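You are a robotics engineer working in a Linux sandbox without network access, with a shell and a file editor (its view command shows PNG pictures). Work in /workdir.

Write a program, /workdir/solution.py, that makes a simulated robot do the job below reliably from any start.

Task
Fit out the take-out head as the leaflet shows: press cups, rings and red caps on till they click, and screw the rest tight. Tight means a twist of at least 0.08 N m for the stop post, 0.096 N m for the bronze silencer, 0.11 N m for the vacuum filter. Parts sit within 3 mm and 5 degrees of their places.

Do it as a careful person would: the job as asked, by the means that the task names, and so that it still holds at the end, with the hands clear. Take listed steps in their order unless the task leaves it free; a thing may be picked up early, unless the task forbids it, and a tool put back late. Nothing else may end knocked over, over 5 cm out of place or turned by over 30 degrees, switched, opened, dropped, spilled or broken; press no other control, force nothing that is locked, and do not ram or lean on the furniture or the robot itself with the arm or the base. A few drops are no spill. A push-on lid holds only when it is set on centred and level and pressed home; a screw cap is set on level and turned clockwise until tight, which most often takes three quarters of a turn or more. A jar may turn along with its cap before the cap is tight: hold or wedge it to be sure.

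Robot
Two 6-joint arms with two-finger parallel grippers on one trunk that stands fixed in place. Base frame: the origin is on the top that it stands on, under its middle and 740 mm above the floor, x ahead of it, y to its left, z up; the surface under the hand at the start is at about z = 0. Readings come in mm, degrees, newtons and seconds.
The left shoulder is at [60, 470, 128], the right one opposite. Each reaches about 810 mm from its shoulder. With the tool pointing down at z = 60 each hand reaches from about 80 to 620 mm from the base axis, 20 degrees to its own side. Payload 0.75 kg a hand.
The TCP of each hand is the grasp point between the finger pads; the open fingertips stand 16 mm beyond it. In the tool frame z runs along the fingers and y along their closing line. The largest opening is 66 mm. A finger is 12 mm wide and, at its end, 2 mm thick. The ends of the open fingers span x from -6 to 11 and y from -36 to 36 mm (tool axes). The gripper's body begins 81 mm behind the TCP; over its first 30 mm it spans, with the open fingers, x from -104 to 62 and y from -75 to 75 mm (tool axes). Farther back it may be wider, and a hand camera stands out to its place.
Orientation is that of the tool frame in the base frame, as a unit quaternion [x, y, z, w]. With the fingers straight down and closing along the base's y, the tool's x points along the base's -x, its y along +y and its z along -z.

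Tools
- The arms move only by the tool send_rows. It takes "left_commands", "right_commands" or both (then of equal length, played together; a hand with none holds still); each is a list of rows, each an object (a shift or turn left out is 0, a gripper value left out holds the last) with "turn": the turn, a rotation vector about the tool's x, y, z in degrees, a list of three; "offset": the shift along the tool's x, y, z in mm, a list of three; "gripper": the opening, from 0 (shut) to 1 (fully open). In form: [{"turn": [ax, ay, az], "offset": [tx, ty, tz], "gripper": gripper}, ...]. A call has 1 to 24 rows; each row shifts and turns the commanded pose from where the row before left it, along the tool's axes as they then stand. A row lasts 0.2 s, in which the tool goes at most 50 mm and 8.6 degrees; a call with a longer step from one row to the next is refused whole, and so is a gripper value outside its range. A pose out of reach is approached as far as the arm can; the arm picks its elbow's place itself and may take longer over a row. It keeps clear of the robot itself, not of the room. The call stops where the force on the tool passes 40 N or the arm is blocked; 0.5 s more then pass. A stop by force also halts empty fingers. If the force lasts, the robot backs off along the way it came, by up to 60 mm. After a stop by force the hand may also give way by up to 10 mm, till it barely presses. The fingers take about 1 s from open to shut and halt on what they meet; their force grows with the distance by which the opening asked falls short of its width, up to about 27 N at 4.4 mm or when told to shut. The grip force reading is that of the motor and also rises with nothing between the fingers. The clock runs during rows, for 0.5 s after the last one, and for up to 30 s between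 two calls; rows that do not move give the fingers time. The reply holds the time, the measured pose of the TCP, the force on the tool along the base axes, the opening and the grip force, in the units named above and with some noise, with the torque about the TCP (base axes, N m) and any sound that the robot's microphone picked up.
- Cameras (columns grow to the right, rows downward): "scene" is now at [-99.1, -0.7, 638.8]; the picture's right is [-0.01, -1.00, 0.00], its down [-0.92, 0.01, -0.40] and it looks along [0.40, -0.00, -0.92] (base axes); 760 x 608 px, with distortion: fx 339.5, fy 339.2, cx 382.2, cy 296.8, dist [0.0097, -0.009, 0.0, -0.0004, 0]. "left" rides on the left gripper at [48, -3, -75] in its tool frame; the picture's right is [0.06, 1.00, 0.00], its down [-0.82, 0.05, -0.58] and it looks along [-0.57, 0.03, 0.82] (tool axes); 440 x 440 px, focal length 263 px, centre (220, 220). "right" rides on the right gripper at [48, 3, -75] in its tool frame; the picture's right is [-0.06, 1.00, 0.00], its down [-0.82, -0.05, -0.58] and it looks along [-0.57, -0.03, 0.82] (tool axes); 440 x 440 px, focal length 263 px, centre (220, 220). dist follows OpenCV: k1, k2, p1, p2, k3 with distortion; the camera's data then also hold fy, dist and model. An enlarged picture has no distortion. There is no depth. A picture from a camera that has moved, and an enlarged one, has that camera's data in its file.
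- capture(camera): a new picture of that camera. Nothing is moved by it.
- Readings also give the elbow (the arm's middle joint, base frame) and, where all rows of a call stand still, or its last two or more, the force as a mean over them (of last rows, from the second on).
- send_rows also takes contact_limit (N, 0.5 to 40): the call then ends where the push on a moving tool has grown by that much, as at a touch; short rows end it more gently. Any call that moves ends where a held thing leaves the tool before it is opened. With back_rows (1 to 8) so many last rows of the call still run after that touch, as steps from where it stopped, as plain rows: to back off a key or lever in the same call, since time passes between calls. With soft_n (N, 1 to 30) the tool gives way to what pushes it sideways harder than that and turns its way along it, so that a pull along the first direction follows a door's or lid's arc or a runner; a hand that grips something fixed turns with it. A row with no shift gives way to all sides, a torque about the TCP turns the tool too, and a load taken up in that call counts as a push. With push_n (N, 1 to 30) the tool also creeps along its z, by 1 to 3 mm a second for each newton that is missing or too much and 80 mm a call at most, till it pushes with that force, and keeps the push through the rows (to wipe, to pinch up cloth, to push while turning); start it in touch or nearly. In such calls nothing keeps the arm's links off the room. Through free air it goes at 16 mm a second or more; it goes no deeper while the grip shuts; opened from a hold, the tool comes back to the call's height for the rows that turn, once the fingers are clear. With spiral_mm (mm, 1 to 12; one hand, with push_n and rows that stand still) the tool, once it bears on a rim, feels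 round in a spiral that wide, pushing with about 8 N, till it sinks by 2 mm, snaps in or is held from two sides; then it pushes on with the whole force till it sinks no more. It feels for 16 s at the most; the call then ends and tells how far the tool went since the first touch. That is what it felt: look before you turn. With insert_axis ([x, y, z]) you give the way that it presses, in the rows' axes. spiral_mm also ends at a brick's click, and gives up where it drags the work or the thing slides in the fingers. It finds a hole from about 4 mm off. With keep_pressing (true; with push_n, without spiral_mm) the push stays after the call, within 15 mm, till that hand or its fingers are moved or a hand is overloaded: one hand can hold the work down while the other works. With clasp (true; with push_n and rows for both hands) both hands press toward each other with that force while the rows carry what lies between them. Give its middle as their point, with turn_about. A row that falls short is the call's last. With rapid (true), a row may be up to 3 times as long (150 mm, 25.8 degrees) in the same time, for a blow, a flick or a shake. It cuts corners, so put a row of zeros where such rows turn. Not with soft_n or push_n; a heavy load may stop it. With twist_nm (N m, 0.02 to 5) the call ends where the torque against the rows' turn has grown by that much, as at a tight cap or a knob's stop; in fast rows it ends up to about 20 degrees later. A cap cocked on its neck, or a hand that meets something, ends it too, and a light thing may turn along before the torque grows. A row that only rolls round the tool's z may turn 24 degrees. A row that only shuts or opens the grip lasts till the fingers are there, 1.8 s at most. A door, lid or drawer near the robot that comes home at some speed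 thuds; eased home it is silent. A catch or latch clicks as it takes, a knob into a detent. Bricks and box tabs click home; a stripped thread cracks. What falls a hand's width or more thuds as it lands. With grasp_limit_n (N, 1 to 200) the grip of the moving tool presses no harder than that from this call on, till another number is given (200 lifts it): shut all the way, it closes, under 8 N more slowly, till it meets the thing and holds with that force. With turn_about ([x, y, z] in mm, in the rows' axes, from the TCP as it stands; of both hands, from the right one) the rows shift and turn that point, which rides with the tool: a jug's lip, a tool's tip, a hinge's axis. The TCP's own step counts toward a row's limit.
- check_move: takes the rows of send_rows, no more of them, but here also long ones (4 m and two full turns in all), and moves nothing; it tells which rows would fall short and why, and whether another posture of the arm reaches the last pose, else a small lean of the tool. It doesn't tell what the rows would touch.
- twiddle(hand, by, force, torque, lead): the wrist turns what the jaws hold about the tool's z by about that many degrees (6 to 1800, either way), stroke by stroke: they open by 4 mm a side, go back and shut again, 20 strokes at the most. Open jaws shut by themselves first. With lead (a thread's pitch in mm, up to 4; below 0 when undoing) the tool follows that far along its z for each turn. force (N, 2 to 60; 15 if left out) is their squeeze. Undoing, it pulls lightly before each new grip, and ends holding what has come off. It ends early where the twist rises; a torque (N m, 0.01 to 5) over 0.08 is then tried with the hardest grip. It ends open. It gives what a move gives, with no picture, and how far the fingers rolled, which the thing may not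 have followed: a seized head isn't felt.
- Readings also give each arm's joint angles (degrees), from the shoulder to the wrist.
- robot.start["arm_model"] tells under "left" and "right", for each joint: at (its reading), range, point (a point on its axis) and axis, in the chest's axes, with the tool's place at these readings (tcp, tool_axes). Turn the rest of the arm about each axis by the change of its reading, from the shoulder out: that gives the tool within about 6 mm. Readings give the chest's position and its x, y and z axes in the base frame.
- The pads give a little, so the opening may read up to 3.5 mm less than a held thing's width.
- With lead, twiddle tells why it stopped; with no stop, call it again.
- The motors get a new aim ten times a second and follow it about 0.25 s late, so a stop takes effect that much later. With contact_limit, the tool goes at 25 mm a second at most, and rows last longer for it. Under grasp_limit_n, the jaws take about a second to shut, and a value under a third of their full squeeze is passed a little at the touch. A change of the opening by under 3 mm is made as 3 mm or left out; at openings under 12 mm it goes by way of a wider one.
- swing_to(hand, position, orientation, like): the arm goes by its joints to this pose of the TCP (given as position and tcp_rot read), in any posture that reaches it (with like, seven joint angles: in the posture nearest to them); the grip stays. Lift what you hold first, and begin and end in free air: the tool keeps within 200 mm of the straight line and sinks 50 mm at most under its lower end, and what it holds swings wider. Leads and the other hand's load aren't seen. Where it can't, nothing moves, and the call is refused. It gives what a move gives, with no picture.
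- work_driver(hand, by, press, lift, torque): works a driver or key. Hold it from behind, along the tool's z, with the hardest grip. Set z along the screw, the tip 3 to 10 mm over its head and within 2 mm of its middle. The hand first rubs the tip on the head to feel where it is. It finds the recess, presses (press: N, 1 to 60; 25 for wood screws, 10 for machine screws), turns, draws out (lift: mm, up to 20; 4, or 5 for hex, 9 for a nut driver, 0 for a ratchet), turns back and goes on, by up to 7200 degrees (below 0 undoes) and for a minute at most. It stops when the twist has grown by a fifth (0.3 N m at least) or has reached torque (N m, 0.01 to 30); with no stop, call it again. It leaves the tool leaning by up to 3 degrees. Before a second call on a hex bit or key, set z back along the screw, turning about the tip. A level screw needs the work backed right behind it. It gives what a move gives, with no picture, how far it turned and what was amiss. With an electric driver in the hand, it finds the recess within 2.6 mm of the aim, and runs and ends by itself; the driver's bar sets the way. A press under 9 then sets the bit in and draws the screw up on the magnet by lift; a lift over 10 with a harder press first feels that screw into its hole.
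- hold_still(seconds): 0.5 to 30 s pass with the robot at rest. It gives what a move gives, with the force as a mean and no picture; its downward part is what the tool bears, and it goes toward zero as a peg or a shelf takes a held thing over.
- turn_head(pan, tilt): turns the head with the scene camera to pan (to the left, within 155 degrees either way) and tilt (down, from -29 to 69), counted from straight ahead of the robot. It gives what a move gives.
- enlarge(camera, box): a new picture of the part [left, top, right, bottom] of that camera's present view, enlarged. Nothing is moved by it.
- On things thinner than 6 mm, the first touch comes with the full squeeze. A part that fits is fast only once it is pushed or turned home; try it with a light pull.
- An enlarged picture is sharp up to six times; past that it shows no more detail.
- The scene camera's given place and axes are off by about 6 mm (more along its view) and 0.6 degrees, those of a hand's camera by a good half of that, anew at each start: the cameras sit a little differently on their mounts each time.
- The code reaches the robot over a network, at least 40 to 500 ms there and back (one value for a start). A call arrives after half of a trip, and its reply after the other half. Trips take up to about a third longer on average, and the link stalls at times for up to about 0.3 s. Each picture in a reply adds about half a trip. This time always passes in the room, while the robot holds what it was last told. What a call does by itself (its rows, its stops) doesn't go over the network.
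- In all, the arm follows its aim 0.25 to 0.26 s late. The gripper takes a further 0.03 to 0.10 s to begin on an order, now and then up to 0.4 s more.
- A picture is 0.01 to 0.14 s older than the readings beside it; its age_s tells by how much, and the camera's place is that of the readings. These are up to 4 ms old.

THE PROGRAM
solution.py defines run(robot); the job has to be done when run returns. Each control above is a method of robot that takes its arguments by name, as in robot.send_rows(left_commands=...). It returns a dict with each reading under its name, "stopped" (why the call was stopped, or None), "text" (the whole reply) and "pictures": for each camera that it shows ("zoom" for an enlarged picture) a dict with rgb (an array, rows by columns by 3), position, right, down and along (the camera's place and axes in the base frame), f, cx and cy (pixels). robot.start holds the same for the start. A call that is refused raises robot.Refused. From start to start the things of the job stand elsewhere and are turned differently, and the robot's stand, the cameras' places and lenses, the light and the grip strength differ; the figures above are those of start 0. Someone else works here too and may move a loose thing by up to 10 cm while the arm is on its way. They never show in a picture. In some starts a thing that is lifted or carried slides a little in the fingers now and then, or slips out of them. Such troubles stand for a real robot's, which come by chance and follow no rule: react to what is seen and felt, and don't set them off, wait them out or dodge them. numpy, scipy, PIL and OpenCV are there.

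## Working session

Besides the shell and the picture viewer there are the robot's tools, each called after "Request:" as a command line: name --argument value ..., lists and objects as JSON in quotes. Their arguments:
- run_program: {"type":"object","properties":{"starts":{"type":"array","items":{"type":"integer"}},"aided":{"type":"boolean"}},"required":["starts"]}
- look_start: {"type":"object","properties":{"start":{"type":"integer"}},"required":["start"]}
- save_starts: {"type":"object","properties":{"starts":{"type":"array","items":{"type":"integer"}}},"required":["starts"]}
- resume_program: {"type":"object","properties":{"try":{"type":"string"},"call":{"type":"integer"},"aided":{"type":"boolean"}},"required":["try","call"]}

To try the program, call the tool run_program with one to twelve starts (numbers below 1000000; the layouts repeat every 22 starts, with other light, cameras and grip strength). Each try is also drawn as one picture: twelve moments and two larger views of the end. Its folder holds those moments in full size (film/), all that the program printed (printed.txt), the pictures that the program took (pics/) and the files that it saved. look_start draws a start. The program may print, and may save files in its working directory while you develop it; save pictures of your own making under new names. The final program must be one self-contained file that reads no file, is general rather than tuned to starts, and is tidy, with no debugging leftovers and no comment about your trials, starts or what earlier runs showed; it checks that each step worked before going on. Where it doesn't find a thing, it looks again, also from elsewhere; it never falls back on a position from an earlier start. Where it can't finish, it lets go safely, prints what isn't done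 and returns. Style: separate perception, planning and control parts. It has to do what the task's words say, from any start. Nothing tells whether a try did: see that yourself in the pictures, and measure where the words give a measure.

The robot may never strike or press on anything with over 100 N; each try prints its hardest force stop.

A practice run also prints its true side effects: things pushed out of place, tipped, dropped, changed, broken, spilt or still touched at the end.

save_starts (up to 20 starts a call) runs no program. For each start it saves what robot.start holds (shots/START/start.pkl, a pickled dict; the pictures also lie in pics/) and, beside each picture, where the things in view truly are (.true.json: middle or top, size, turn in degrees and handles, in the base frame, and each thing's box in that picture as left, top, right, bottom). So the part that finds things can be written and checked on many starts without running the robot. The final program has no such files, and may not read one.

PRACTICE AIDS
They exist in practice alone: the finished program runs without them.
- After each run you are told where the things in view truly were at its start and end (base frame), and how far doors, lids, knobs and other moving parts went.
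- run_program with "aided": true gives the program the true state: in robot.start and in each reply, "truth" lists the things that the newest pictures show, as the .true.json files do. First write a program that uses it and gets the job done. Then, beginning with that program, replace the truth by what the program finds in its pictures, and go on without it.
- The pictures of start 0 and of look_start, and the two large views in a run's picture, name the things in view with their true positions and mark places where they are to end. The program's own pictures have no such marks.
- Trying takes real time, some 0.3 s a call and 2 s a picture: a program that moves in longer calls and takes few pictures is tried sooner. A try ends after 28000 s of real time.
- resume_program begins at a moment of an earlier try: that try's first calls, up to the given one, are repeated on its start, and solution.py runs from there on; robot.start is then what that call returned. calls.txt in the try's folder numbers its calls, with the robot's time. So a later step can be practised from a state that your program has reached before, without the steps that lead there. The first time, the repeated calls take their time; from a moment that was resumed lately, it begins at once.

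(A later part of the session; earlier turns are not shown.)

```bash
cd /workdir; ls -R runs/004_start2; cat runs/004_start2/calls.txt; head -30 runs/004_start2/printed.txt
```

```text
runs/004_start2:
calls.txt
film
film.png
pics
printed.txt
solution.py

runs/004_start2/film:
00_0s.png
01_0s.png
02_0s.png
03_0s.png
04_0s.png
05_0s.png
06_4s.png
07_4s.png
08_4s.png
09_4s.png
10_4s.png
11_4s.png

runs/004_start2/pics:
000_left.json
000_left.png
000_right.json
000_right.png
000_scene.json
000_scene.png
001_zoom.json
001_zoom.png
002_zoom.json
002_zoom.png
003_zoom.json
003_zoom.png
004_zoom.json
004_zoom.png
005_zoom.json
005_zoom.png
006_zoom.json
006_zoom.png
007_zoom.json
007_zoom.png
008_zoom.json
008_zoom.png
1 0.1 s enlarge
2 0.4 s enlarge
3 0.6 s enlarge
4 1.0 s enlarge
5 1.3 s enlarge
6 1.5 s enlarge
7 1.8 s enlarge
8 2.0 s enlarge
9 3.6 s turn_head
all ['zoom'] {'position': array([-101.9,    0.9,  636.8]), 'right': array([ 0.0152, -0.9999,  0.    ]), 'down': array([-0.9319, -0.0142, -0.3624]), 'along': array([ 0.3623,  0.0055, -0.932 ]), 'f': 1021.3, 'cx': 399.9, 'cy': 836.6, 'age_s': 0.039, 'rgb': (607, 760, 3)}
2.82 times; it has an f, cx and cy of its own
q ['zoom'] {'position': array([-101.9,    0.9,  636.8]), 'right': array([ 0.0152, -0.9999,  0.    ]), 'down': array([-0.9319, -0.0142, -0.3624]), 'along': array([ 0.3623,  0.0055, -0.932 ]), 'f': 2096.8, 'cx': 767.4, 'cy': 1599.7, 'age_s': 0.031, 'rgb': (607, 760, 3)}
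q ['zoom'] {'position': array([-101.9,    0.9,  636.8]), 'right': array([ 0.0152, -0.9999,  0.    ]), 'down': array([-0.9319, -0.0142, -0.3624]), 'along': array([ 0.3623,  0.0055, -0.932 ]), 'f': 2096.8, 'cx': 74.6, 'cy': 1571.5, 'age_s': 0.047, 'rgb': (607, 760, 3)}
q ['zoom'] {'position': array([-101.9,    0.9,  636.8]), 'right': array([ 0.0152, -0.9999,  0.    ]), 'down': array([-0.9319, -0.0142, -0.3624]), 'along': array([ 0.3623,  0.0055, -0.932 ]), 'f': 2205.5, 'cx': 773.2, 'cy': 1150.5, 'age_s': 0.036, 'rgb': (607, 760, 3)}
q ['zoom'] {'position': array([-101.9,    0.9,  636.8]), 'right': array([ 0.0152, -0.9999,  0.    ]), 'down': array([-0.9319, -0.0142, -0.3624]), 'along': array([ 0.3623,  0.0055, -0.932 ]), 'f': 2204.1, 'cx': 104.2, 'cy': 1150.2, 'age_s': 0.028, 'rgb': (607, 760, 3)}
plate ['zoom'] {'position': array([-101.9,    0.9,  636.8]), 'right': array([ 0.0152, -0.9999,  0.    ]), 'down': array([-0.9319, -0.0142, -0.3624]), 'along': array([ 0.3623,  0.0055, -0.932 ]), 'f': 1620.6, 'cx': 367.3, 'cy': 400.8, 'age_s': 0.034, 'rgb': (607, 760, 3)}
parts ['zoom'] {'position': array([-101.9,    0.9,  636.8]), 'right': array([ 0.0152, -0.9999,  0.    ]), 'down': array([-0.9319, -0.0142, -0.3624]), 'along': array([ 0.3623,  0.0055, -0.932 ]), 'f': 1997.5, 'cx': 1107.3, 'cy': 368.4, 'age_s': 0.026, 'rgb': (607, 760, 3)}
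parts ['zoom'] {'position': array([-101.9,    0.9,  636.8]), 'right': array([ 0.0152, -0.9999,  0.    ]), 'down': array([-0.9319, -0.0142, -0.3624]), 'along': array([ 0.3623,  0.0055, -0.932 ]), 'f': 1627.1, 'cx': -305.7, 'cy': 322.7, 'age_s': 0.022, 'rgb': (607, 760, 3)}
t: 3.6
left_position: [301.5, 355.8, 331.2]
left_tcp_rot: [0.001, 1.0, 0.001, -0.003]
left_force: [-1.0, 1.1, -3.7]
left_ft_torque: [-0.06, -0.25, 0.02]
left_grip_width: 65.9
left_grip_force: 0.1
left_joint angles: [25.3, -14.0, 0.0, 85.1, 0.1, 109.4, 25.2]
left_elbow: [47.2, 475.9, 434.1]
right_position: [395.8, -470.4, 204.5]
right_tcp_rot: [-0.002, 1.0, -0.001, -0.005]
right_force: [-0.2, 0.2, 0.0]
right_ft_torque: [0.03, 0.11, -0.02]
right_grip_width: 65.9
right_grip_force: 0.1
right_joint angles: [0.0, -3.9, 0.0, 99.1, -0.1, 85.4, -0.2]
right_elbow: [99.1, -469.9, 430.9]
chest position: [-0.0, 0.1, 128.3]
chest axes: [[1.0, 0.0, 0.0], [0.0, 1.0, 0.0], [0.0, 0.0, 1.0]]
head pan, tilt: [0.0, 35.1]
Traceback (most recent call last):
```

View /workdir/runs/004_start2/pics/001_zoom.png

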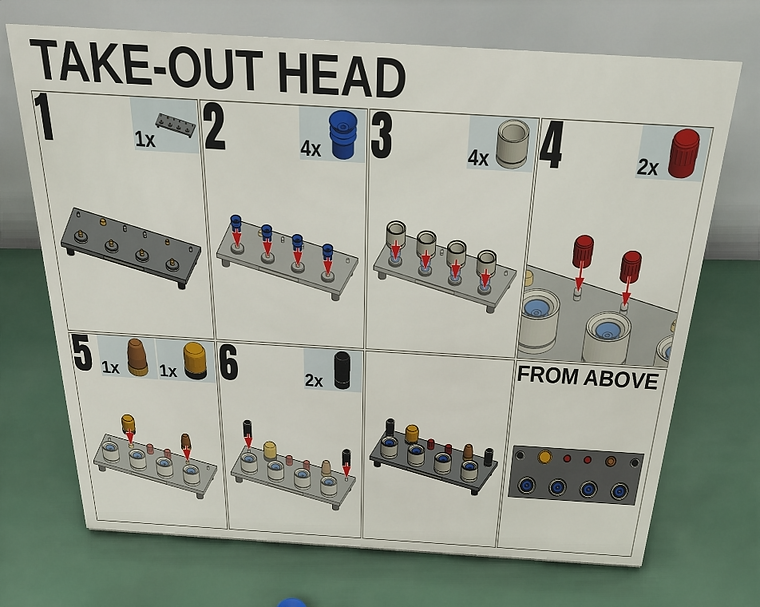

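```bash
cd /workdir; python3 -c "
import cv2,numpy as np
r='runs/004_start2/pics/'
a=[cv2.imread(r+f'00{i}_zoom.png') for i in range(2,9)]
cv2.imwrite('v/a.png',np.vstack([np.hstack(a[0:2]),np.hstack(a[2:4])]))
cv2.imwrite('v/b.png',np.vstack([np.hstack(a[4:6]),np.hstack([a[6],a[6]*0])]))
"
```

```text
(no output)
```

View /workdir/v/a.png

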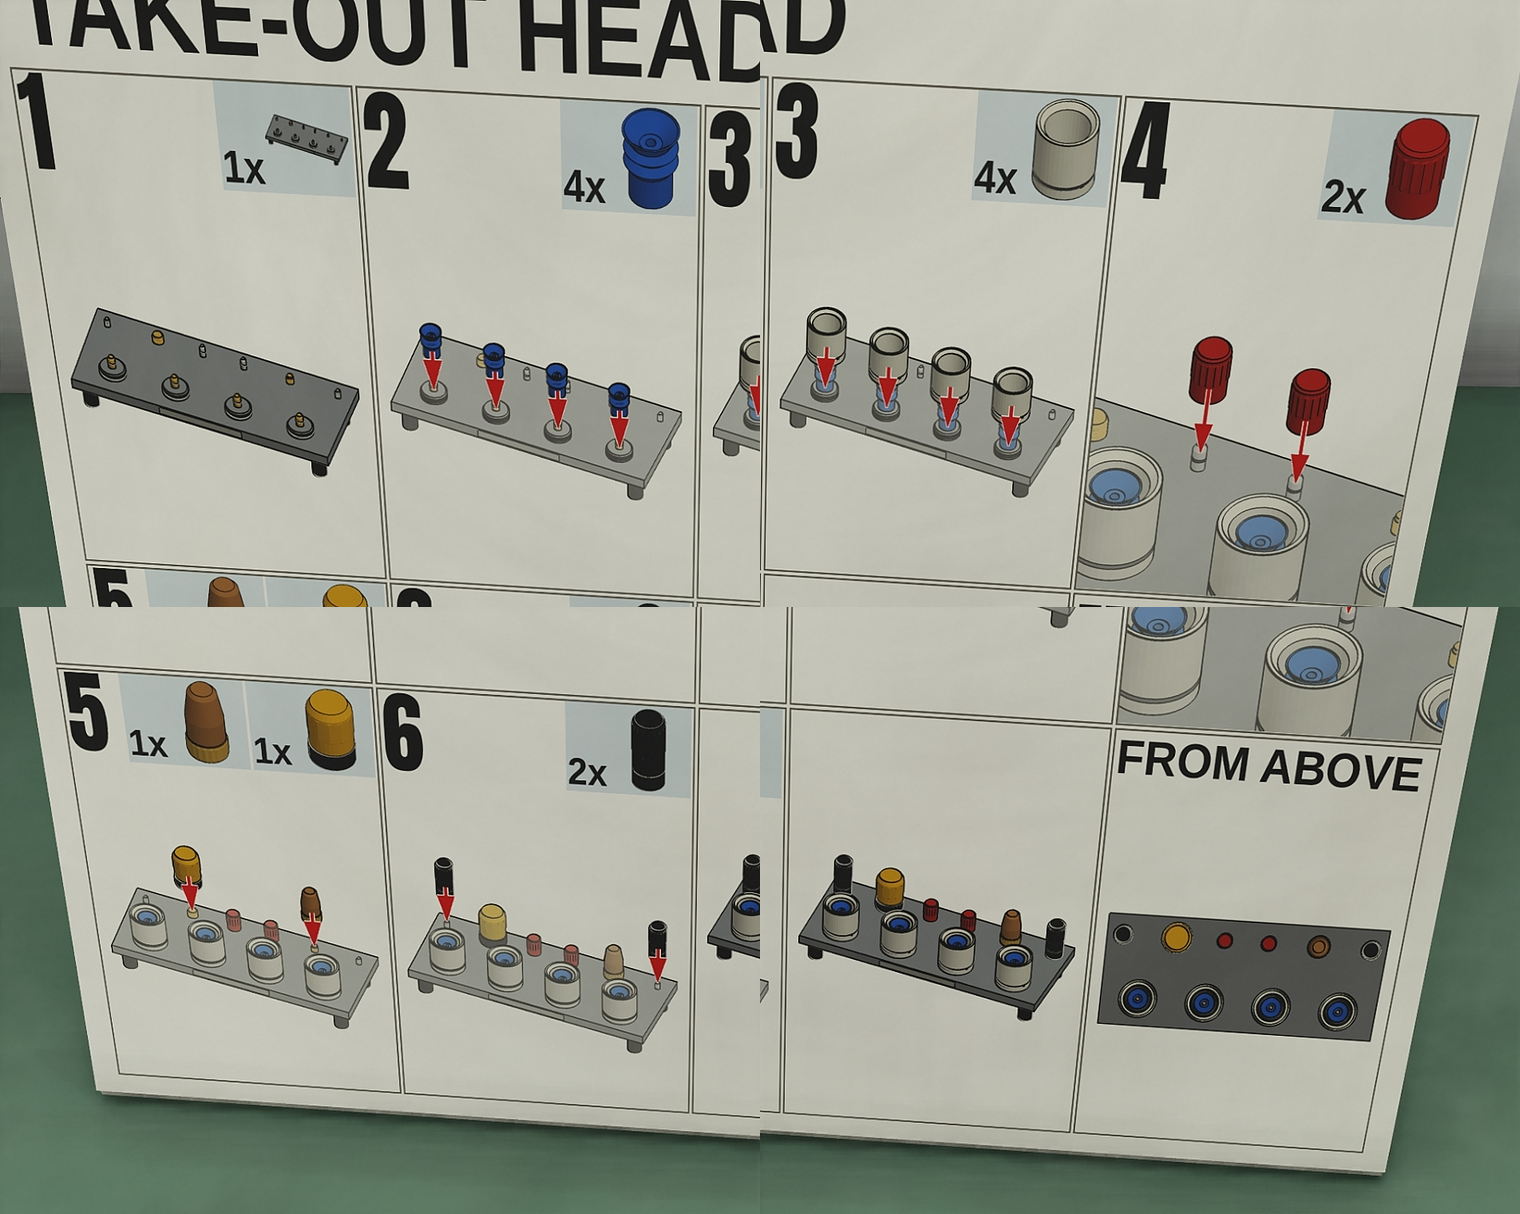

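View /workdir/v/b.png

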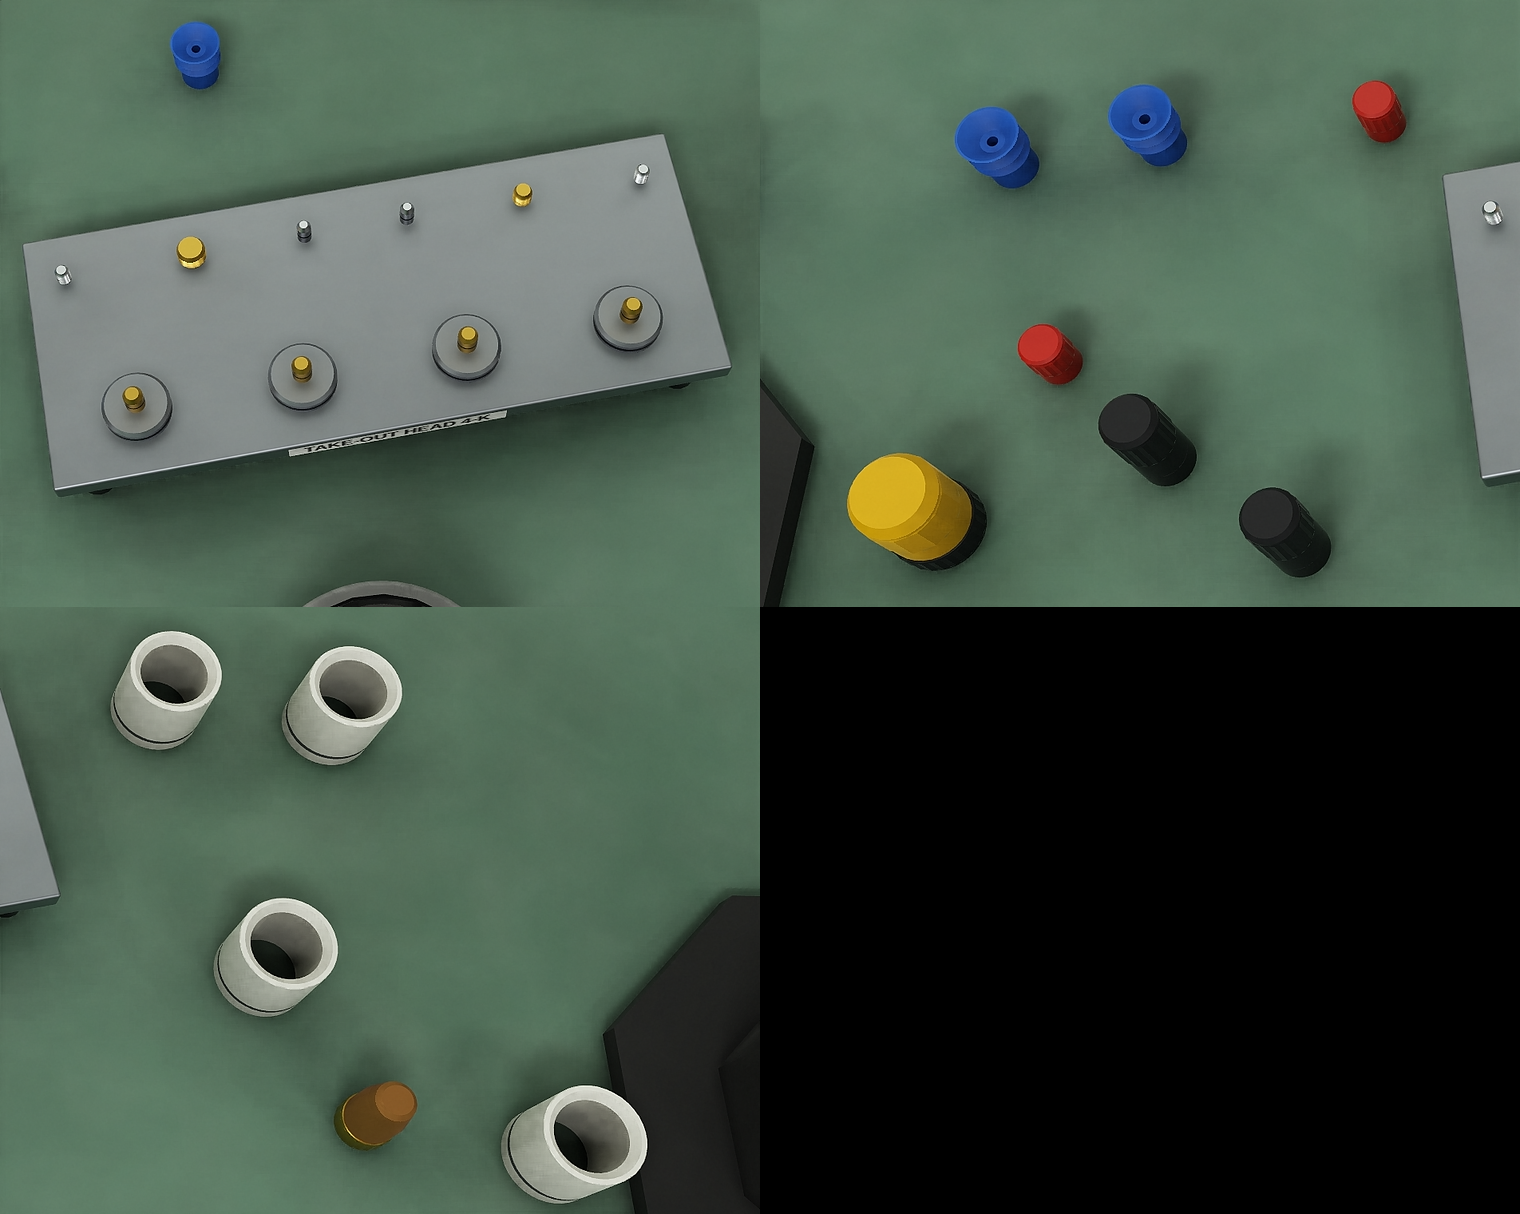

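```bash
cd /workdir; cat > solution.py <<'EOF'
import pickle, os, time, numpy as np, cv2
from scipy.spatial.transform import Rotation as Rot
np.set_printoptions(precision=2, suppress=True, linewidth=200)
DOWN=np.diag([-1.,1,-1])
def Rz(a): return Rot.from_euler('z',a,degrees=True).as_matrix()
LOG=[]
class Arm:
    def __init__(s, robot, side):
        s.r=robot; s.side=side; s.upd(robot.start); s.cp=s.p.copy(); s.cR=s.R.copy()
    def upd(s,r):
        s.last=r; s.p=np.array(r[s.side+'_position']); s.R=Rot.from_quat(r[s.side+'_tcp_rot']).as_matrix()
    def rows(s,p,R,step=30,grip=None):
        rv=Rot.from_matrix(s.cR.T@R).as_rotvec(degrees=True); d=p-s.cp
        n=max(1,int(np.ceil(max(np.linalg.norm(d)/step,np.linalg.norm(rv)/8))))
        out=[];Rk=s.cR
        for i in range(n):
            row=dict(offset=list(map(float,Rk.T@d/n)),turn=list(map(float,rv/n)))
            if grip is not None: row['gripper']=grip
            out.append(row); Rk=Rk@Rot.from_rotvec(rv/n,degrees=True).as_matrix()
        return out
    def go(s,p,R,step=30,grip=None,still=0,**kw):
        p=np.array(p,float)
        t=time.time()
        r=s.r.send_rows(**{s.side+'_commands':s.rows(p,R,step,grip)+[{}]*still},**kw); s.upd(r); s.cp=p; s.cR=R
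        print(s.side,'t',r['t'],'cmd',p,'err',s.p-p,'rot',Rot.from_matrix(s.R@R.T).as_rotvec(degrees=True),'F',r[s.side+'_force'],'w',r[s.side+'_grip_width'],r['stopped'],list(r['pictures']),'%.1fs'%(time.time()-t))
        return r
    def shot(s,tag,box=None):
        t=time.time()
        r=s.r.capture(camera=s.side) if box is None else s.r.enlarge(camera=s.side,box=box)
        LOG.append((tag,r,s.last)); print('shot',tag,list(r),'%.1fs'%(time.time()-t))
        return r
def run(robot):
    print(os.getcwd(), os.listdir('.'))
    print(robot.start.get('truth'))
    L=Arm(robot,'left'); R=Arm(robot,'right')
    r=L.go(L.cp,L.cR); print(r['text'])
    L.go(L.cp,L.cR)
    L.go([170,150,200],DOWN)
    L.go([170,150,200],DOWN)
    L.go([150,20,150],DOWN); L.shot('a'); L.shot('a',[0,0,440,440]); L.shot('a',[0,0,220,220])
    L.go([150,20,90],DOWN); L.shot('b',[0,0,440,440])
    for d in range(6): L.go(L.cp+[0.5,0,0],DOWN)
    for d in range(8): L.go(L.cp+[-0.5,0,0],DOWN)
    for d in range(6): L.go(L.cp+[0,0.5,0],DOWN)
    for d in range(8): L.go(L.cp+[0,-0.5,0],DOWN)
    for d in range(4): L.go(L.cp+[0,0,0.5],DOWN)
    L.go(L.cp,DOWN,grip=0.3,still=4); L.shot('c',[0,0,440,440])
    r=robot.capture(camera='scene'); LOG.append(('scene',r,L.last))
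    r=robot.enlarge(camera='scene',box=[280,160,480,340]); LOG.append(('scene',r,L.last))
    L.go(L.cp,DOWN,grip=0.0,still=4); L.shot('c',[0,0,440,440])
    print(robot.check_move(left_commands=L.rows(np.array([60,20,90.]),DOWN,10)))
    pickle.dump(LOG,open('log.pkl','wb'))
EOF
```

```text
(no output)
```

Request:
run_program --starts '[2]' --aided true

```text
start 2: the program ran to its end; ended at 43 s after 49 calls; force stops 0; side effects: none; picture: runs/005_start2/film.png
truly, at the start (base frame, mm): take-out head plate middle [171.0, 8.0, 25.0], turned -78.0 degrees; suction cup middle [202.0, 422.0, 13.0], turned -80.0 degrees; centring ring middle [126.0, -229.0, 18.0], turned -57.0 degrees; suction cup middle [210.0, 319.0, 13.0], turned -64.0 degrees; centring ring middle [51.0, -339.0, 18.0], turned -58.0 degrees; suction cup middle [220.0, 266.0, 13.0], turned -90.0 degrees; centring ring middle [249.0, -194.0, 18.0], turned -116.0 degrees; suction cup middle [300.0, 90.0, 13.0], turned -115.0 degrees; centring ring middle [244.0, -270.0, 18.0], turned -102.0 degrees; blanking cap middle [135.0, 289.0, 10.0], turned -109.0 degrees; stop post middle [70.0, 197.0, 21.0], turned -116.0 degrees; blanking cap middle [230.0, 187.0, 10.0], turned -123.0 degrees; stop post middle [101.0, 246.0, 21.0], turned -97.0 degrees; bronze silencer middle [62.0, -264.0, 19.0], turned -96.0 degrees; vacuum filter middle [75.0, 319.0, 20.0], turned -96.0 degrees; insulating tape middle [580.0, -520.0, 10.0], turned -90.0 degrees
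truly, at the end (base frame, mm): take-out head plate middle [171.0, 8.0, 25.0], turned -78.0 degrees; suction cup middle [202.0, 422.0, 13.0], turned -80.0 degrees; centring ring middle [126.0, -229.0, 18.0], turned -57.0 degrees; suction cup middle [210.0, 319.0, 13.0], turned -64.0 degrees; centring ring middle [51.0, -339.0, 18.0], turned -58.0 degrees; suction cup middle [220.0, 266.0, 13.0], turned -90.0 degrees; centring ring middle [249.0, -194.0, 18.0], turned -116.0 degrees; suction cup middle [300.0, 90.0, 13.0], turned -115.0 degrees; centring ring middle [244.0, -270.0, 18.0], turned -102.0 degrees; blanking cap middle [135.0, 289.0, 10.0], turned -109.0 degrees; stop post middle [70.0, 197.0, 21.0], turned -116.0 degrees; blanking cap middle [230.0, 187.0, 10.0], turned -123.0 degrees; stop post middle [101.0, 246.0, 21.0], turned -97.0 degrees; bronze silencer middle [62.0, -264.0, 19.0], turned -96.0 degrees; vacuum filter middle [75.0, 319.0, 20.0], turned -96.0 degrees; insulating tape middle [580.0, -520.0, 10.0], turned -90.0 degrees
3.8] rot [ 0.8  -0.46  0.  ] F [-2.7, 7.4, -2.1] w 0.0 None [] 1.2s
shot c ['stopped', 'text', '1.00 times; it has an f, cx and cy of its own', 'truth', 'pictures'] 0.6s
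{'stopped': None, 'text': 'every row is in reach', 'every row is in reach': '', 'truth': [{'name': 'take-out head plate', 'centre': [171.0, 8.0, 25.0], 'size': [280.0, 112.0, 50.0], 'yaw': -78.0, 'tilt': 0, 'foot_top_z': [0.0, 50.0]}, {'name': 'suction cup', 'centre': [202.0, 422.0, 13.0], 'size': [22.0, 22.0, 25.0], 'yaw': -80.0, 'tilt': 0, 'foot_top_z': [0.0, 25.0]}, {'name': 'centring ring', 'centre': [126.0, -229.0, 18.0], 'size': [39.0, 39.0, 36.0], 'yaw': -57.0, 'tilt': 0, 'foot_top_z': [0.0, 36.0]}, {'name': 'suction cup', 'centre': [210.0, 319.0, 13.0], 'size': [22.0, 22.0, 25.0], 'yaw': -64.0, 'tilt': 0, 'foot_top_z': [0.0, 25.0]}, {'name': 'centring ring', 'centre': [51.0, -339.0, 18.0], 'size': [39.0, 39.0, 36.0], 'yaw': -58.0, 'tilt': 0, 'foot_top_z': [0.0, 36.0]}, {'name': 'suction cup', 'centre': [220.0, 266.0, 13.0], 'size': [22.0, 22.0, 25.0], 'yaw': -90.0, 'tilt': 0, 'foot_top_z': [0.0, 25.0]}, {'name': 'centring ring', 'centre': [249.0, -194.0, 18.0], 'size': [39.0, 39.0, 36.0], 'yaw': -116.0, 'tilt': 0, 'foot_top_z': [0.0, 36.0]}, {'name': 'suction cup', 'centre': [300.0, 90.0, 13.0], 'size': [22.0, 22.0, 25.0], 'yaw': -115.0, 'tilt': 0, 'foot_top_z': [0.0, 25.0]}, {'name': 'centring ring', 'centre': [244.0, -270.0, 18.0], 'size': [39.0, 39.0, 36.0], 'yaw': -102.0, 'tilt': 0, 'foot_top_z': [0.0, 36.0]}, {'name': 'blanking cap', 'centre': [135.0, 289.0, 10.0], 'size': [15.0, 15.0, 20.0], 'yaw': -109.0, 'tilt': 0, 'foot_top_z': [0.0, 20.0]}, {'name': 'stop post', 'centre': [70.0, 197.0, 21.0], 'size': [19.0, 19.0, 42.0], 'yaw': -116.0, 'tilt': 0, 'foot_top_z': [0.0, 42.0]}, {'name': 'blanking cap', 'centre': [230.0, 187.0, 10.0], 'size': [15.0, 15.0, 20.0], 'yaw': -123.0, 'tilt': 0, 'foot_top_z': [0.0, 20.0]}, {'name': 'stop post', 'centre': [101.0, 246.0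, 21.0], 'size': [19.0, 19.0, 42.0], 'yaw': -97.0, 'tilt': 0, 'foot_top_z': [0.0, 42.0]}, {'name': 'bronze silencer', 'centre': [62.0, -264.0, 19.0], 'size': [22.0, 22.0, 38.0], 'yaw': -96.0, 'tilt': 0, 'foot_top_z': [0.0, 38.0]}, {'name': 'vacuum filter', 'centre': [75.0, 319.0, 20.0], 'size': [30.0, 30.0, 40.0], 'yaw': -96.0, 'tilt': 0, 'foot_top_z': [0.0, 40.0]}, {'name': 'insulating tape', 'centre': [580.0, -520.0, 10.0], 'size': [62.0, 62.0, 19.0], 'yaw': -90.0, 'tilt': 0, 'foot_top_z': [0.0, 19.0]}], 'pictures': {}}
```

```bash
cd /workdir; cut -c1-220 runs/005_start2/printed.txt; ls runs/005_start2 runs/005_start2/pics
```

```text
/workdir/runs/005_start2 ['.link', 'solution.py', 'printed.txt', 'pics']
[{'name': 'take-out head plate', 'centre': [171.0, 8.0, 25.0], 'size': [280.0, 112.0, 50.0], 'yaw': -78.0, 'tilt': 0, 'foot_top_z': [0.0, 50.0]}, {'name': 'suction cup', 'centre': [202.0, 422.0, 13.0], 'size': [22.0, 22.
left t 0.8 cmd [301.7 356.1 331. ] err [-0.2 -0.4  0. ] rot [-0.23 -0.11  0.  ] F [-1.5, 1.2, -4.6] w 65.9 None [] 0.5s
t: 0.8
left_position: [301.5, 355.7, 331.0]
left_tcp_rot: [0.001, 1.0, 0.001, -0.003]
left_force: [-1.5, 1.2, -4.6]
left_mean force: [-2.31, 0.27, -3.35]
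left_ft_torque: [-0.07, -0.23, 0.01]
left_grip_width: 65.9
left_grip_force: 0.1
left_joint angles: [25.3, -14.0, 0.0, 85.1, 0.1, 109.4, 25.2]
left_elbow: [46.1, 476.1, 434.0]
right_position: [395.7, -470.4, 204.5]
right_tcp_rot: [-0.002, 1.0, -0.001, -0.005]
right_force: [-0.2, 0.2, 0.1]
right_mean force: [0.08, 0.1, 0.29]
right_ft_torque: [0.01, 0.12, 0.0]
right_grip_width: 65.9
right_grip_force: 0.0
right_joint angles: [0.0, -3.9, 0.0, 99.1, -0.1, 85.4, -0.2]
right_elbow: [99.1, -469.9, 430.9]
left joints allow a turn about the tool's z of: [200.0, -150.0]
chest position: [-0.0, 0.1, 128.3]
chest axes: [[1.0, 0.0, 0.0], [0.0, 1.0, 0.0], [0.0, 0.0, 1.0]]
head pan, tilt: [0.9, 68.8]
left t 1.8 cmd [301.7 356.1 331. ] err [-0.2 -0.4  0.1] rot [-0.23 -0.11  0.  ] F [-2.1, 0.5, -4.1] w 65.9 None [] 0.6s
left t 4.5 cmd [170. 150. 200.] err [ 0.3  3.8 -1.2] rot [ 0.69 -0.11  0.  ] F [-3.0, 11.0, -3.8] w 65.9 None [] 1.6s
left t 5.4 cmd [170. 150. 200.] err [-0.4  2.9 -1.7] rot [ 0.57 -0.11 -0.11] F [-2.1, 6.9, -1.9] w 65.9 None [] 0.4s
left t 7.0 cmd [150.  20. 150.] err [ 2.1  2.  -1.5] rot [ 0.46 -0.34  0.11] F [-3.2, 15.6, -5.2] w 65.9 None [] 1.3s
shot a ['stopped', 'text', 'taken', 'truth', 'pictures'] 0.5s
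shot a ['stopped', 'text', '1.00 times; it has an f, cx and cy of its own', 'truth', 'pictures'] 0.5s
shot a ['stopped', 'text', '2.00 times; it has an f, cx and cy of its own', 'truth', 'pictures'] 0.4s
left t 8.9 cmd [150.  20.  90.] err [ 1.5 -1.4  3.9] rot [-0.11 -0.34 -0.11] F [0.1, -2.5, 4.3] w 65.9 None [] 0.8s
shot b ['stopped', 'text', '1.00 times; it has an f, cx and cy of its own', 'truth', 'pictures'] 0.5s
left t 10.0 cmd [150.5  20.   90. ] err [ 1.4 -1.1  2. ] rot [-0.11 -0.46 -0.11] F [-0.2, -1.9, 4.6] w 65.9 None [] 0.6s
left t 10.9 cmd [151.  20.  90.] err [ 1.  -1.   1.7] rot [ 0.   -0.34 -0.11] F [0.2, -2.6, 4.8] w 65.9 None [] 0.6s
left t 11.7 cmd [151.5  20.   90. ] err [ 1.2 -0.5  0.4] rot [ 0.11 -0.46  0.11] F [-0.9, 3.5, 2.7] w 65.9 None [] 0.9s
left t 12.6 cmd [152.  20.  90.] err [ 0.8 -0.4  0.2] rot [ 0.11 -0.46  0.11] F [-0.5, 2.6, 3.7] w 65.9 None [] 0.4s
left t 13.5 cmd [152.5  20.   90. ] err [ 1.7 -0.3  0.4] rot [ 0.11 -0.34  0.23] F [-0.6, 2.9, 2.7] w 65.9 None [] 0.4s
left t 14.4 cmd [153.  20.  90.] err [ 1.3 -0.2  0.2] rot [ 0.11 -0.34  0.23] F [-1.4, 2.1, 3.0] w 65.9 None [] 0.6s
left t 15.3 cmd [152.5  20.   90. ] err [ 1.8 -0.2  0. ] rot [ 0.23 -0.34  0.23] F [-0.4, 3.3, 3.3] w 65.9 None [] 0.4s
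left t 16.1 cmd [152.  20.  90.] err [ 2.4 -0.1 -0.1] rot [ 0.23 -0.34  0.23] F [-1.4, 6.6, 1.9] w 65.9 None [] 0.4s
left t 17.0 cmd [151.5  20.   90. ] err [ 3.  -0.3 -0.2] rot [ 0.23 -0.34  0.23] F [-1.1, 4.4, 1.8] w 65.9 None [] 0.9s
left t 17.9 cmd [151.  20.  90.] err [ 3.4 -0.3 -0.3] rot [ 0.23 -0.34  0.23] F [-1.1, 4.8, 1.3] w 65.9 None [] 0.5s
left t 18.7 cmd [150.5  20.   90. ] err [ 3.2 -0.1 -0.7] rot [ 0.23 -0.34  0.11] F [-0.8, 2.7, 2.1] w 65.9 None [] 0.5s
left t 19.6 cmd [150.  20.  90.] err [ 3.7 -0.1 -0.8] rot [ 0.23 -0.34  0.11] F [1.0, -3.5, 3.6] w 65.9 None [] 0.5s
left t 20.5 cmd [149.5  20.   90. ] err [ 3.4 -0.1 -1.1] rot [ 0.23 -0.34  0.11] F [2.9, -4.8, 5.7] w 65.9 None [] 0.5s
left t 21.4 cmd [149.  20.  90.] err [ 3.8  0.  -1.4] rot [ 0.34 -0.34  0.11] F [0.9, -4.8, 4.1] w 65.9 None [] 0.5s
left t 22.2 cmd [149.   20.5  90. ] err [ 3.8 -0.3 -1.6] rot [ 0.34 -0.34  0.11] F [0.7, -2.8, 3.9] w 65.9 None [] 0.9s
left t 23.1 cmd [149.  21.  90.] err [ 3.2 -0.9 -1.9] rot [ 0.34 -0.34  0.11] F [0.5, -3.9, 3.5] w 65.9 None [] 0.6s
left t 24.0 cmd [149.   21.5  90. ] err [ 2.9 -0.6 -3.4] rot [ 0.46 -0.34  0.11] F [1.5, -7.2, 3.9] w 65.9 None [] 0.6s
left t 24.9 cmd [149.  22.  90.] err [ 2.9 -0.9 -3.6] rot [ 0.46 -0.34  0.11] F [1.6, -5.6, 3.1] w 65.9 None [] 0.6s
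left t 25.8 cmd [149.   22.5  90. ] err [ 2.8 -0.3 -4.8] rot [ 0.8  -0.23  0.11] F [1.7, -7.4, 2.8] w 65.9 None [] 0.6s
left t 26.6 cmd [149.  23.  90.] err [ 2.8 -0.6 -5. ] rot [ 0.8  -0.23  0.  ] F [1.8, -7.1, 2.7] w 65.9 None [] 0.5s
left t 27.5 cmd [149.   22.5  90. ] err [ 2.7  0.  -5.1] rot [ 0.8  -0.23  0.  ] F [1.5, -6.3, 1.8] w 65.9 None [] 1.0s
left t 28.4 cmd [149.  22.  90.] err [ 2.7  0.6 -5.2] rot [ 0.8  -0.23  0.  ] F [1.2, -2.2, 0.6] w 65.9 None [] 0.6s
left t 29.3 cmd [149.   21.5  90. ] err [ 2.6  1.1 -5.2] rot [ 0.8  -0.23  0.11] F [0.4, 2.7, -1.0] w 65.9 None [] 0.7s
left t 30.1 cmd [149.  21.  90.] err [ 2.6  1.5 -5.2] rot [ 0.8  -0.23  0.  ] F [-0.2, 3.2, -0.7] w 65.9 None [] 0.6s
left t 31.0 cmd [149.   20.5  90. ] err [ 2.5  1.8 -5.1] rot [ 0.8  -0.23  0.11] F [-1.7, 10.7, -2.5] w 65.9 None [] 0.6s
left t 31.9 cmd [149.  20.  90.] err [ 2.5  2.2 -4.9] rot [ 0.8  -0.23  0.11] F [-1.9, 11.1, -0.5] w 65.9 None [] 0.6s
left t 32.7 cmd [149.   19.5  90. ] err [ 2.5  1.6 -3.8] rot [ 0.46 -0.46  0.11] F [-3.2, 13.9, -2.4] w 65.9 None [] 1.3s
left t 33.8 cmd [149.  19.  90.] err [ 2.5  1.8 -3.5] rot [ 0.46 -0.46  0.11] F [-1.8, 13.8, -3.3] w 65.9 None [] 0.7s
left t 34.7 cmd [149.   19.   90.5] err [ 2.4  2.  -3.8] rot [ 0.57 -0.46  0.11] F [-2.2, 10.8, -1.4] w 65.9 None [] 0.6s
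left t 35.6 cmd [149.  19.  91.] err [ 2.5  1.8 -4.2] rot [ 0.57 -0.46  0.  ] F [-1.9, 10.1, -2.2] w 65.9 None [] 0.5s
left t 36.4 cmd [149.   19.   91.5] err [ 2.5  1.7 -4.6] rot [ 0.57 -0.46  0.  ] F [-1.0, 8.6, -1.0] w 65.9 None [] 0.6s
left t 37.3 cmd [149.  19.  92.] err [ 2.4  2.2 -5. ] rot [ 0.69 -0.34  0.  ] F [-0.6, 11.0, -2.7] w 65.9 None [] 0.6s
left t 39.6 cmd [149.  19.  92.] err [ 2.3  2.  -4.1] rot [ 0.8  -0.69  0.  ] F [-1.0, 11.7, -2.7] w 19.2 None [] 1.9s
shot c ['stopped', 'text', '1.00 times; it has an f, cx and cy of its own', 'truth', 'pictures'] 0.5s
left t 42.4 cmd [149.  19.  92.] err [ 1.9  1.6 -3.8] rot [ 0.8  -0.46  0.  ] F [-2.7, 7.4, -2.1] w 0.0 None [] 1.2s
shot c ['stopped', 'text', '1.00 times; it has an f, cx and cy of its own', 'truth', 'pictures'] 0.6s
{'stopped': None, 'text': 'every row is in reach', 'every row is in reach': '', 'truth': [{'name': 'take-out head plate', 'centre': [171.0, 8.0, 25.0], 'size': [280.0, 112.0, 50.0], 'yaw': -78.0, 'tilt': 0, 'foot_top_z':
runs/005_start2:
calls.txt
film
film.png
log.pkl
pics
printed.txt
solution.py

runs/005_start2/pics:
000_left.json
000_left.png
000_right.json
000_right.png
000_scene.json
000_scene.png
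007_left.json
007_left.png
008_zoom.json
008_zoom.png
009_zoom.json
009_zoom.png
011_zoom.json
011_zoom.png
051_zoom.json
051_zoom.png
052_scene.json
052_scene.png
053_zoom.json
053_zoom.png
055_zoom.json
055_zoom.png
```

```bash
cd /workdir; cat > mont.py <<'EOF'
import sys,cv2,numpy as np
def mont(files,out,cols=3,h=440,labels=True):
    ims=[]
    for f in files:
        im=cv2.imread(f) if isinstance(f,str) else f
        im=cv2.resize(im,(int(im.shape[1]*h/im.shape[0]),h),interpolation=cv2.INTER_AREA if im.shape[0]>h else cv2.INTER_CUBIC)
        if labels and isinstance(f,str): cv2.putText(im,f.split('/')[-1][:-4],(4,14),0,.5,(255,0,255),1)
        ims.append(im)
    w=max(i.shape[1] for i in ims)
    ims=[np.pad(i,((0,0),(0,w-i.shape[1]),(0,0))) for i in ims]
    while len(ims)%cols: ims.append(ims[0]*0)
    cv2.imwrite(out,np.vstack([np.hstack(ims[i:i+cols]) for i in range(0,len(ims),cols)]))
if __name__=='__main__':
    mont(sys.argv[3:],'v/a.png',int(sys.argv[1]),int(sys.argv[2]))
EOF
P=runs/005_start2/pics; python3 mont.py 3 500 $P/007_left.png $P/009_zoom.png $P/011_zoom.png $P/051_zoom.png $P/055_zoom.png $P/053_zoom.png; cat $P/009_zoom.json $P/011_zoom.json; python3 -c "
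import cv2; print(cv2.imread('$P/009_zoom.png').shape)"; ls runs/005_start2/film
```

```text
{"position": [103.6, 17.8, 221.7], "right": [-0.0601, 0.9981, 0.0067], "down": [0.8127, 0.045, 0.5809], "along": [0.5795, 0.0402, -0.814], "f": 525.8, "cx": 440.0, "cy": 440.0, "age_s": 0.054}{"position": [103.5, 16.4, 166.1], "right": [-0.0575, 0.9983, -0.0024], "down": [0.8117, 0.0481, 0.5822], "along": [0.5813, 0.0316, -0.8131], "f": 262.9, "cx": 220.0, "cy": 220.0, "age_s": 0.022}(440, 440, 3)
00_0s.png
01_5s.png
02_11s.png
03_11s.png
04_16s.png
05_21s.png
06_27s.png
07_32s.png
08_37s.png
09_37s.png
10_40s.png
11_43s.png
```

View /workdir/v/a.png

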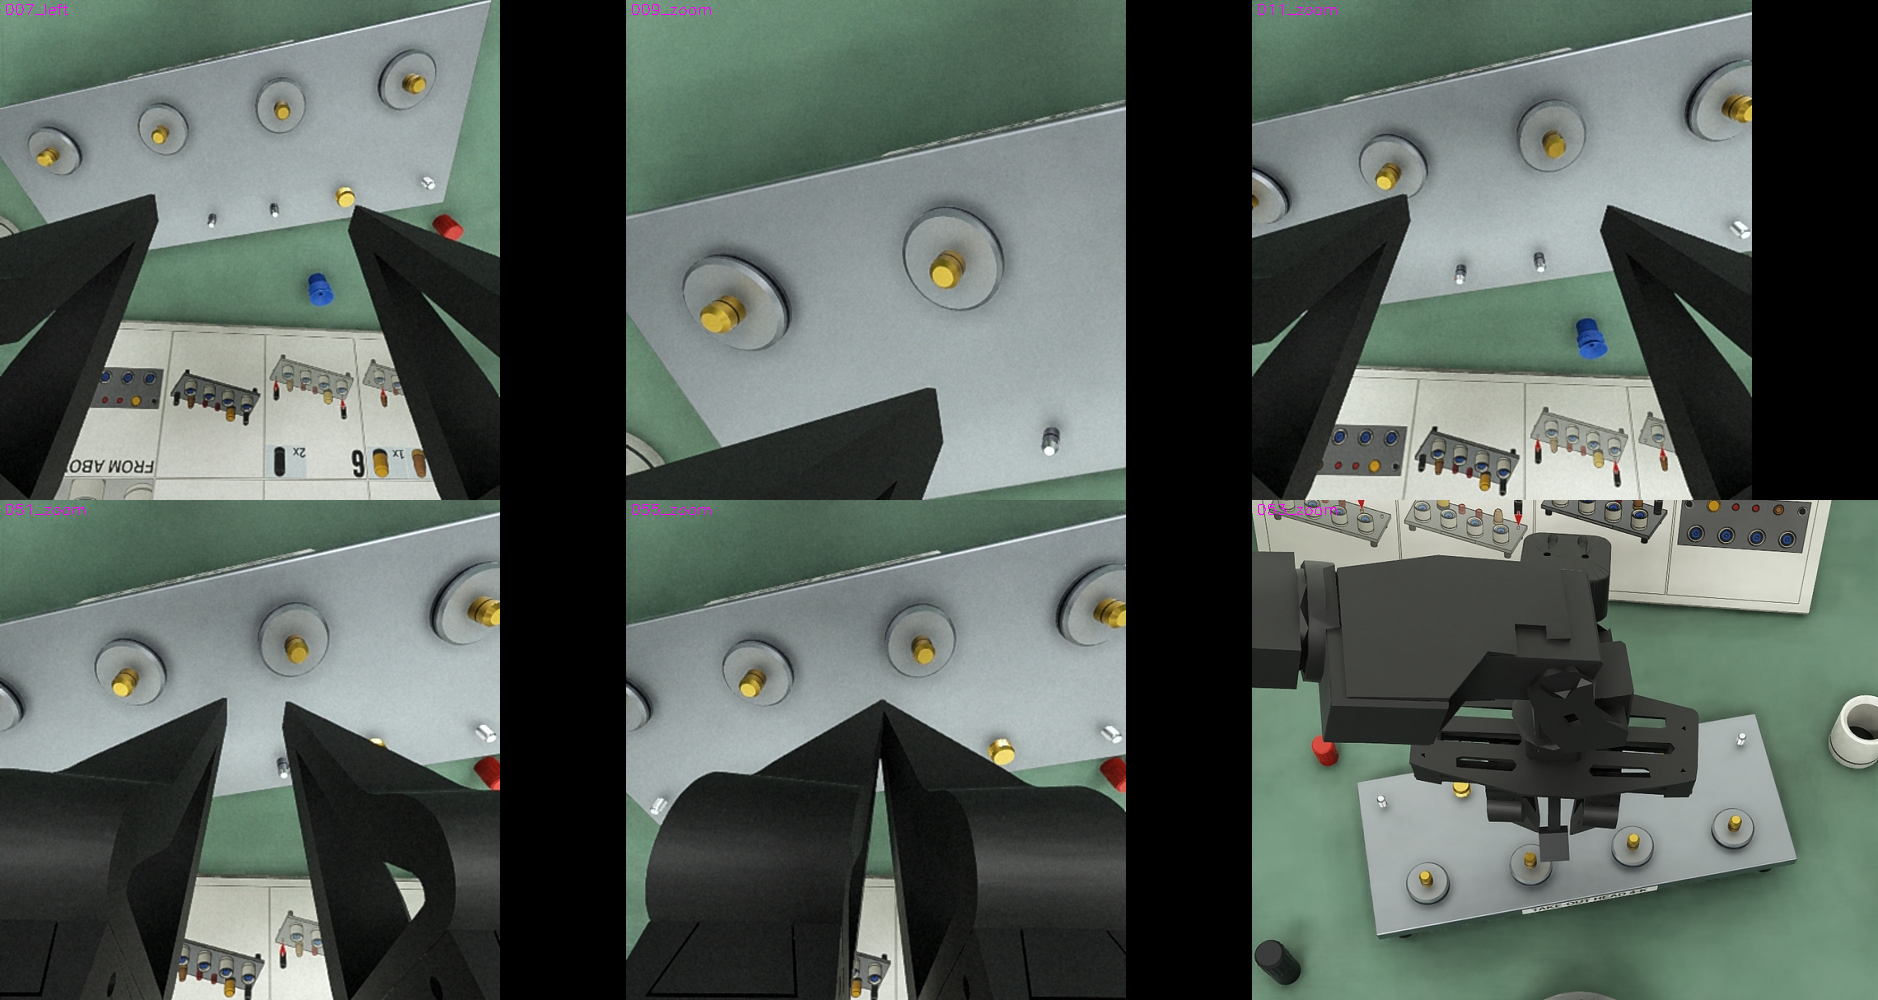

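View /workdir/runs/005_start2/film.png

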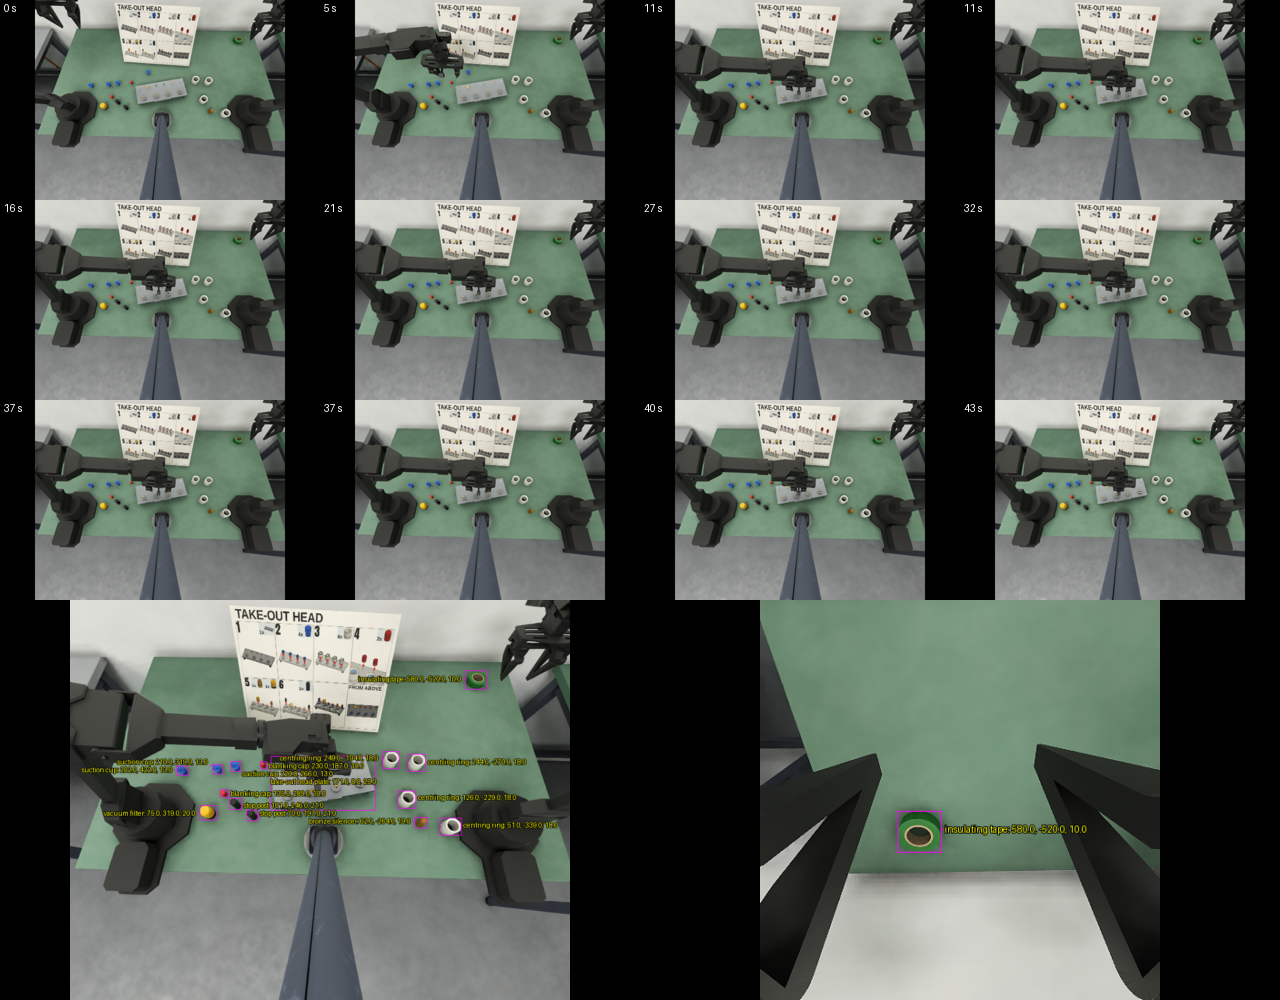

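```bash
cd /workdir; mkdir -p dev; cat > dev/base.py <<'EOF'
import pickle, os, time, numpy as np, cv2
from scipy.spatial.transform import Rotation as Rot
np.set_printoptions(precision=2, suppress=True, linewidth=200)
DOWN=np.diag([-1.,1,-1])
def Rz(a): return Rot.from_euler('z',a,degrees=True).as_matrix()
def Ry(a): return Rot.from_euler('y',a,degrees=True).as_matrix()
def Rx(a): return Rot.from_euler('x',a,degrees=True).as_matrix()
LOG=[]
class Arm:
    def __init__(s, robot, side):
        s.r=robot; s.side=side; s.upd(robot.start); s.cp=s.p.copy(); s.cR=s.R.copy()
    def upd(s,r):
        s.last=r; s.p=np.array(r[s.side+'_position']); s.R=Rot.from_quat(r[s.side+'_tcp_rot']).as_matrix()
    def rows(s,p,R,step=30,grip=None):
        rv=Rot.from_matrix(s.cR.T@R).as_rotvec(degrees=True); d=p-s.cp
        n=max(1,int(np.ceil(max(np.linalg.norm(d)/step,np.linalg.norm(rv)/8))))
        out=[];Rk=s.cR
        for i in range(n):
            row=dict(offset=list(map(float,Rk.T@d/n)),turn=list(map(float,rv/n)))
            if grip is not None: row['gripper']=grip
            out.append(row); Rk=Rk@Rot.from_rotvec(rv/n,degrees=True).as_matrix()
        return out
    def note(s,r,tag='go'):
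        LOG.append((tag,s.side,s.cp.copy(),s.cR.copy(),r))
        print(tag,s.side,'t',r['t'],'cmd',s.cp,'err',s.p-s.cp,'rot',Rot.from_matrix(s.R@s.cR.T).as_rotvec(degrees=True),'F',r[s.side+'_force'],'w',r[s.side+'_grip_width'],r['stopped'] or '')
    def swing(s,p,R):
        p=np.array(p,float)
        r=s.r.swing_to(hand=s.side,position=list(map(float,p)),orientation=list(map(float,Rot.from_matrix(R).as_quat()))); s.upd(r); s.cp=p; s.cR=R; s.note(r,'swing'); return r
    def go(s,p,R,step=30,grip=None,still=0,**kw):
        p=np.array(p,float)
        rows=s.rows(p,R,step,grip)+[{}]*still
        for i in range(0,len(rows),24):
            r=s.r.send_rows(**{s.side+'_commands':rows[i:i+24]},**kw)
        s.upd(r); s.cp=p; s.cR=R; s.note(r)
        return r
    def shot(s,tag,box=None,cam=None):
        cam=cam or s.side
        r=s.r.capture(camera=cam) if box is None else s.r.enlarge(camera=cam,box=[int(b) for b in box])
        LOG.append(('pic',cam,tag,box,list(r['pictures'].values())[0],s.last,r.get('truth')))
        return list(r['pictures'].values())[0]
    def tiles(s,tag,n=2,rows=None):
        s.shot(tag); w=440//n
        for i in range(rows or n):
            for j in range(n): s.shot(tag,[j*w,i*w,j*w+w,i*w+w])
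def proj(p,X):
    d=np.asarray(X,float)-p['position']; z=d@p['along']
    return np.stack([d@p['right']/z*p['f']+p['cx'],d@p['down']/z*p['f']+p['cy']],-1)
def save(): pickle.dump(LOG,open('log.pkl','wb'))
EOF
cat > dev/e2.py <<'EOF'
def run(robot):
  try:
    L=Arm(robot,'left'); R=Arm(robot,'right')
    for b in ([300,220,400,330],[380,215,480,325]): L.shot('scene',b,'scene')
    for A,sg in ((L,1),(R,-1)):
        A.swing([230,sg*200,200],DOWN)
        for k,(p,yaw,tilt) in enumerate([((200,60,140),0,0),((200,-30,130),0,0),((180,70,90),-30,0),((190,-30,90),20,0),((170,40,120),-80,0),((170,60,90),-80,30),((170,120,70),-75,45),((200,30,220),0,0),((170,60,130),40,0)]):
            Rm=Rz(sg*yaw)@Ry(-tilt)@DOWN
            A.go([A.cp[0],A.cp[1],max(A.cp[2],130)],A.cR)
            A.go([p[0],sg*p[1],max(p[2],130)],Rm)
            A.go([p[0],sg*p[1],p[2]],Rm,still=2); A.tiles(f'{A.side}{k}')
        A.go([200,sg*200,200],DOWN)
        A.go([300,sg*400,250],DOWN)
  finally: save()
EOF
cat dev/base.py dev/e2.py > solution.py
```

```text
(no output)
```

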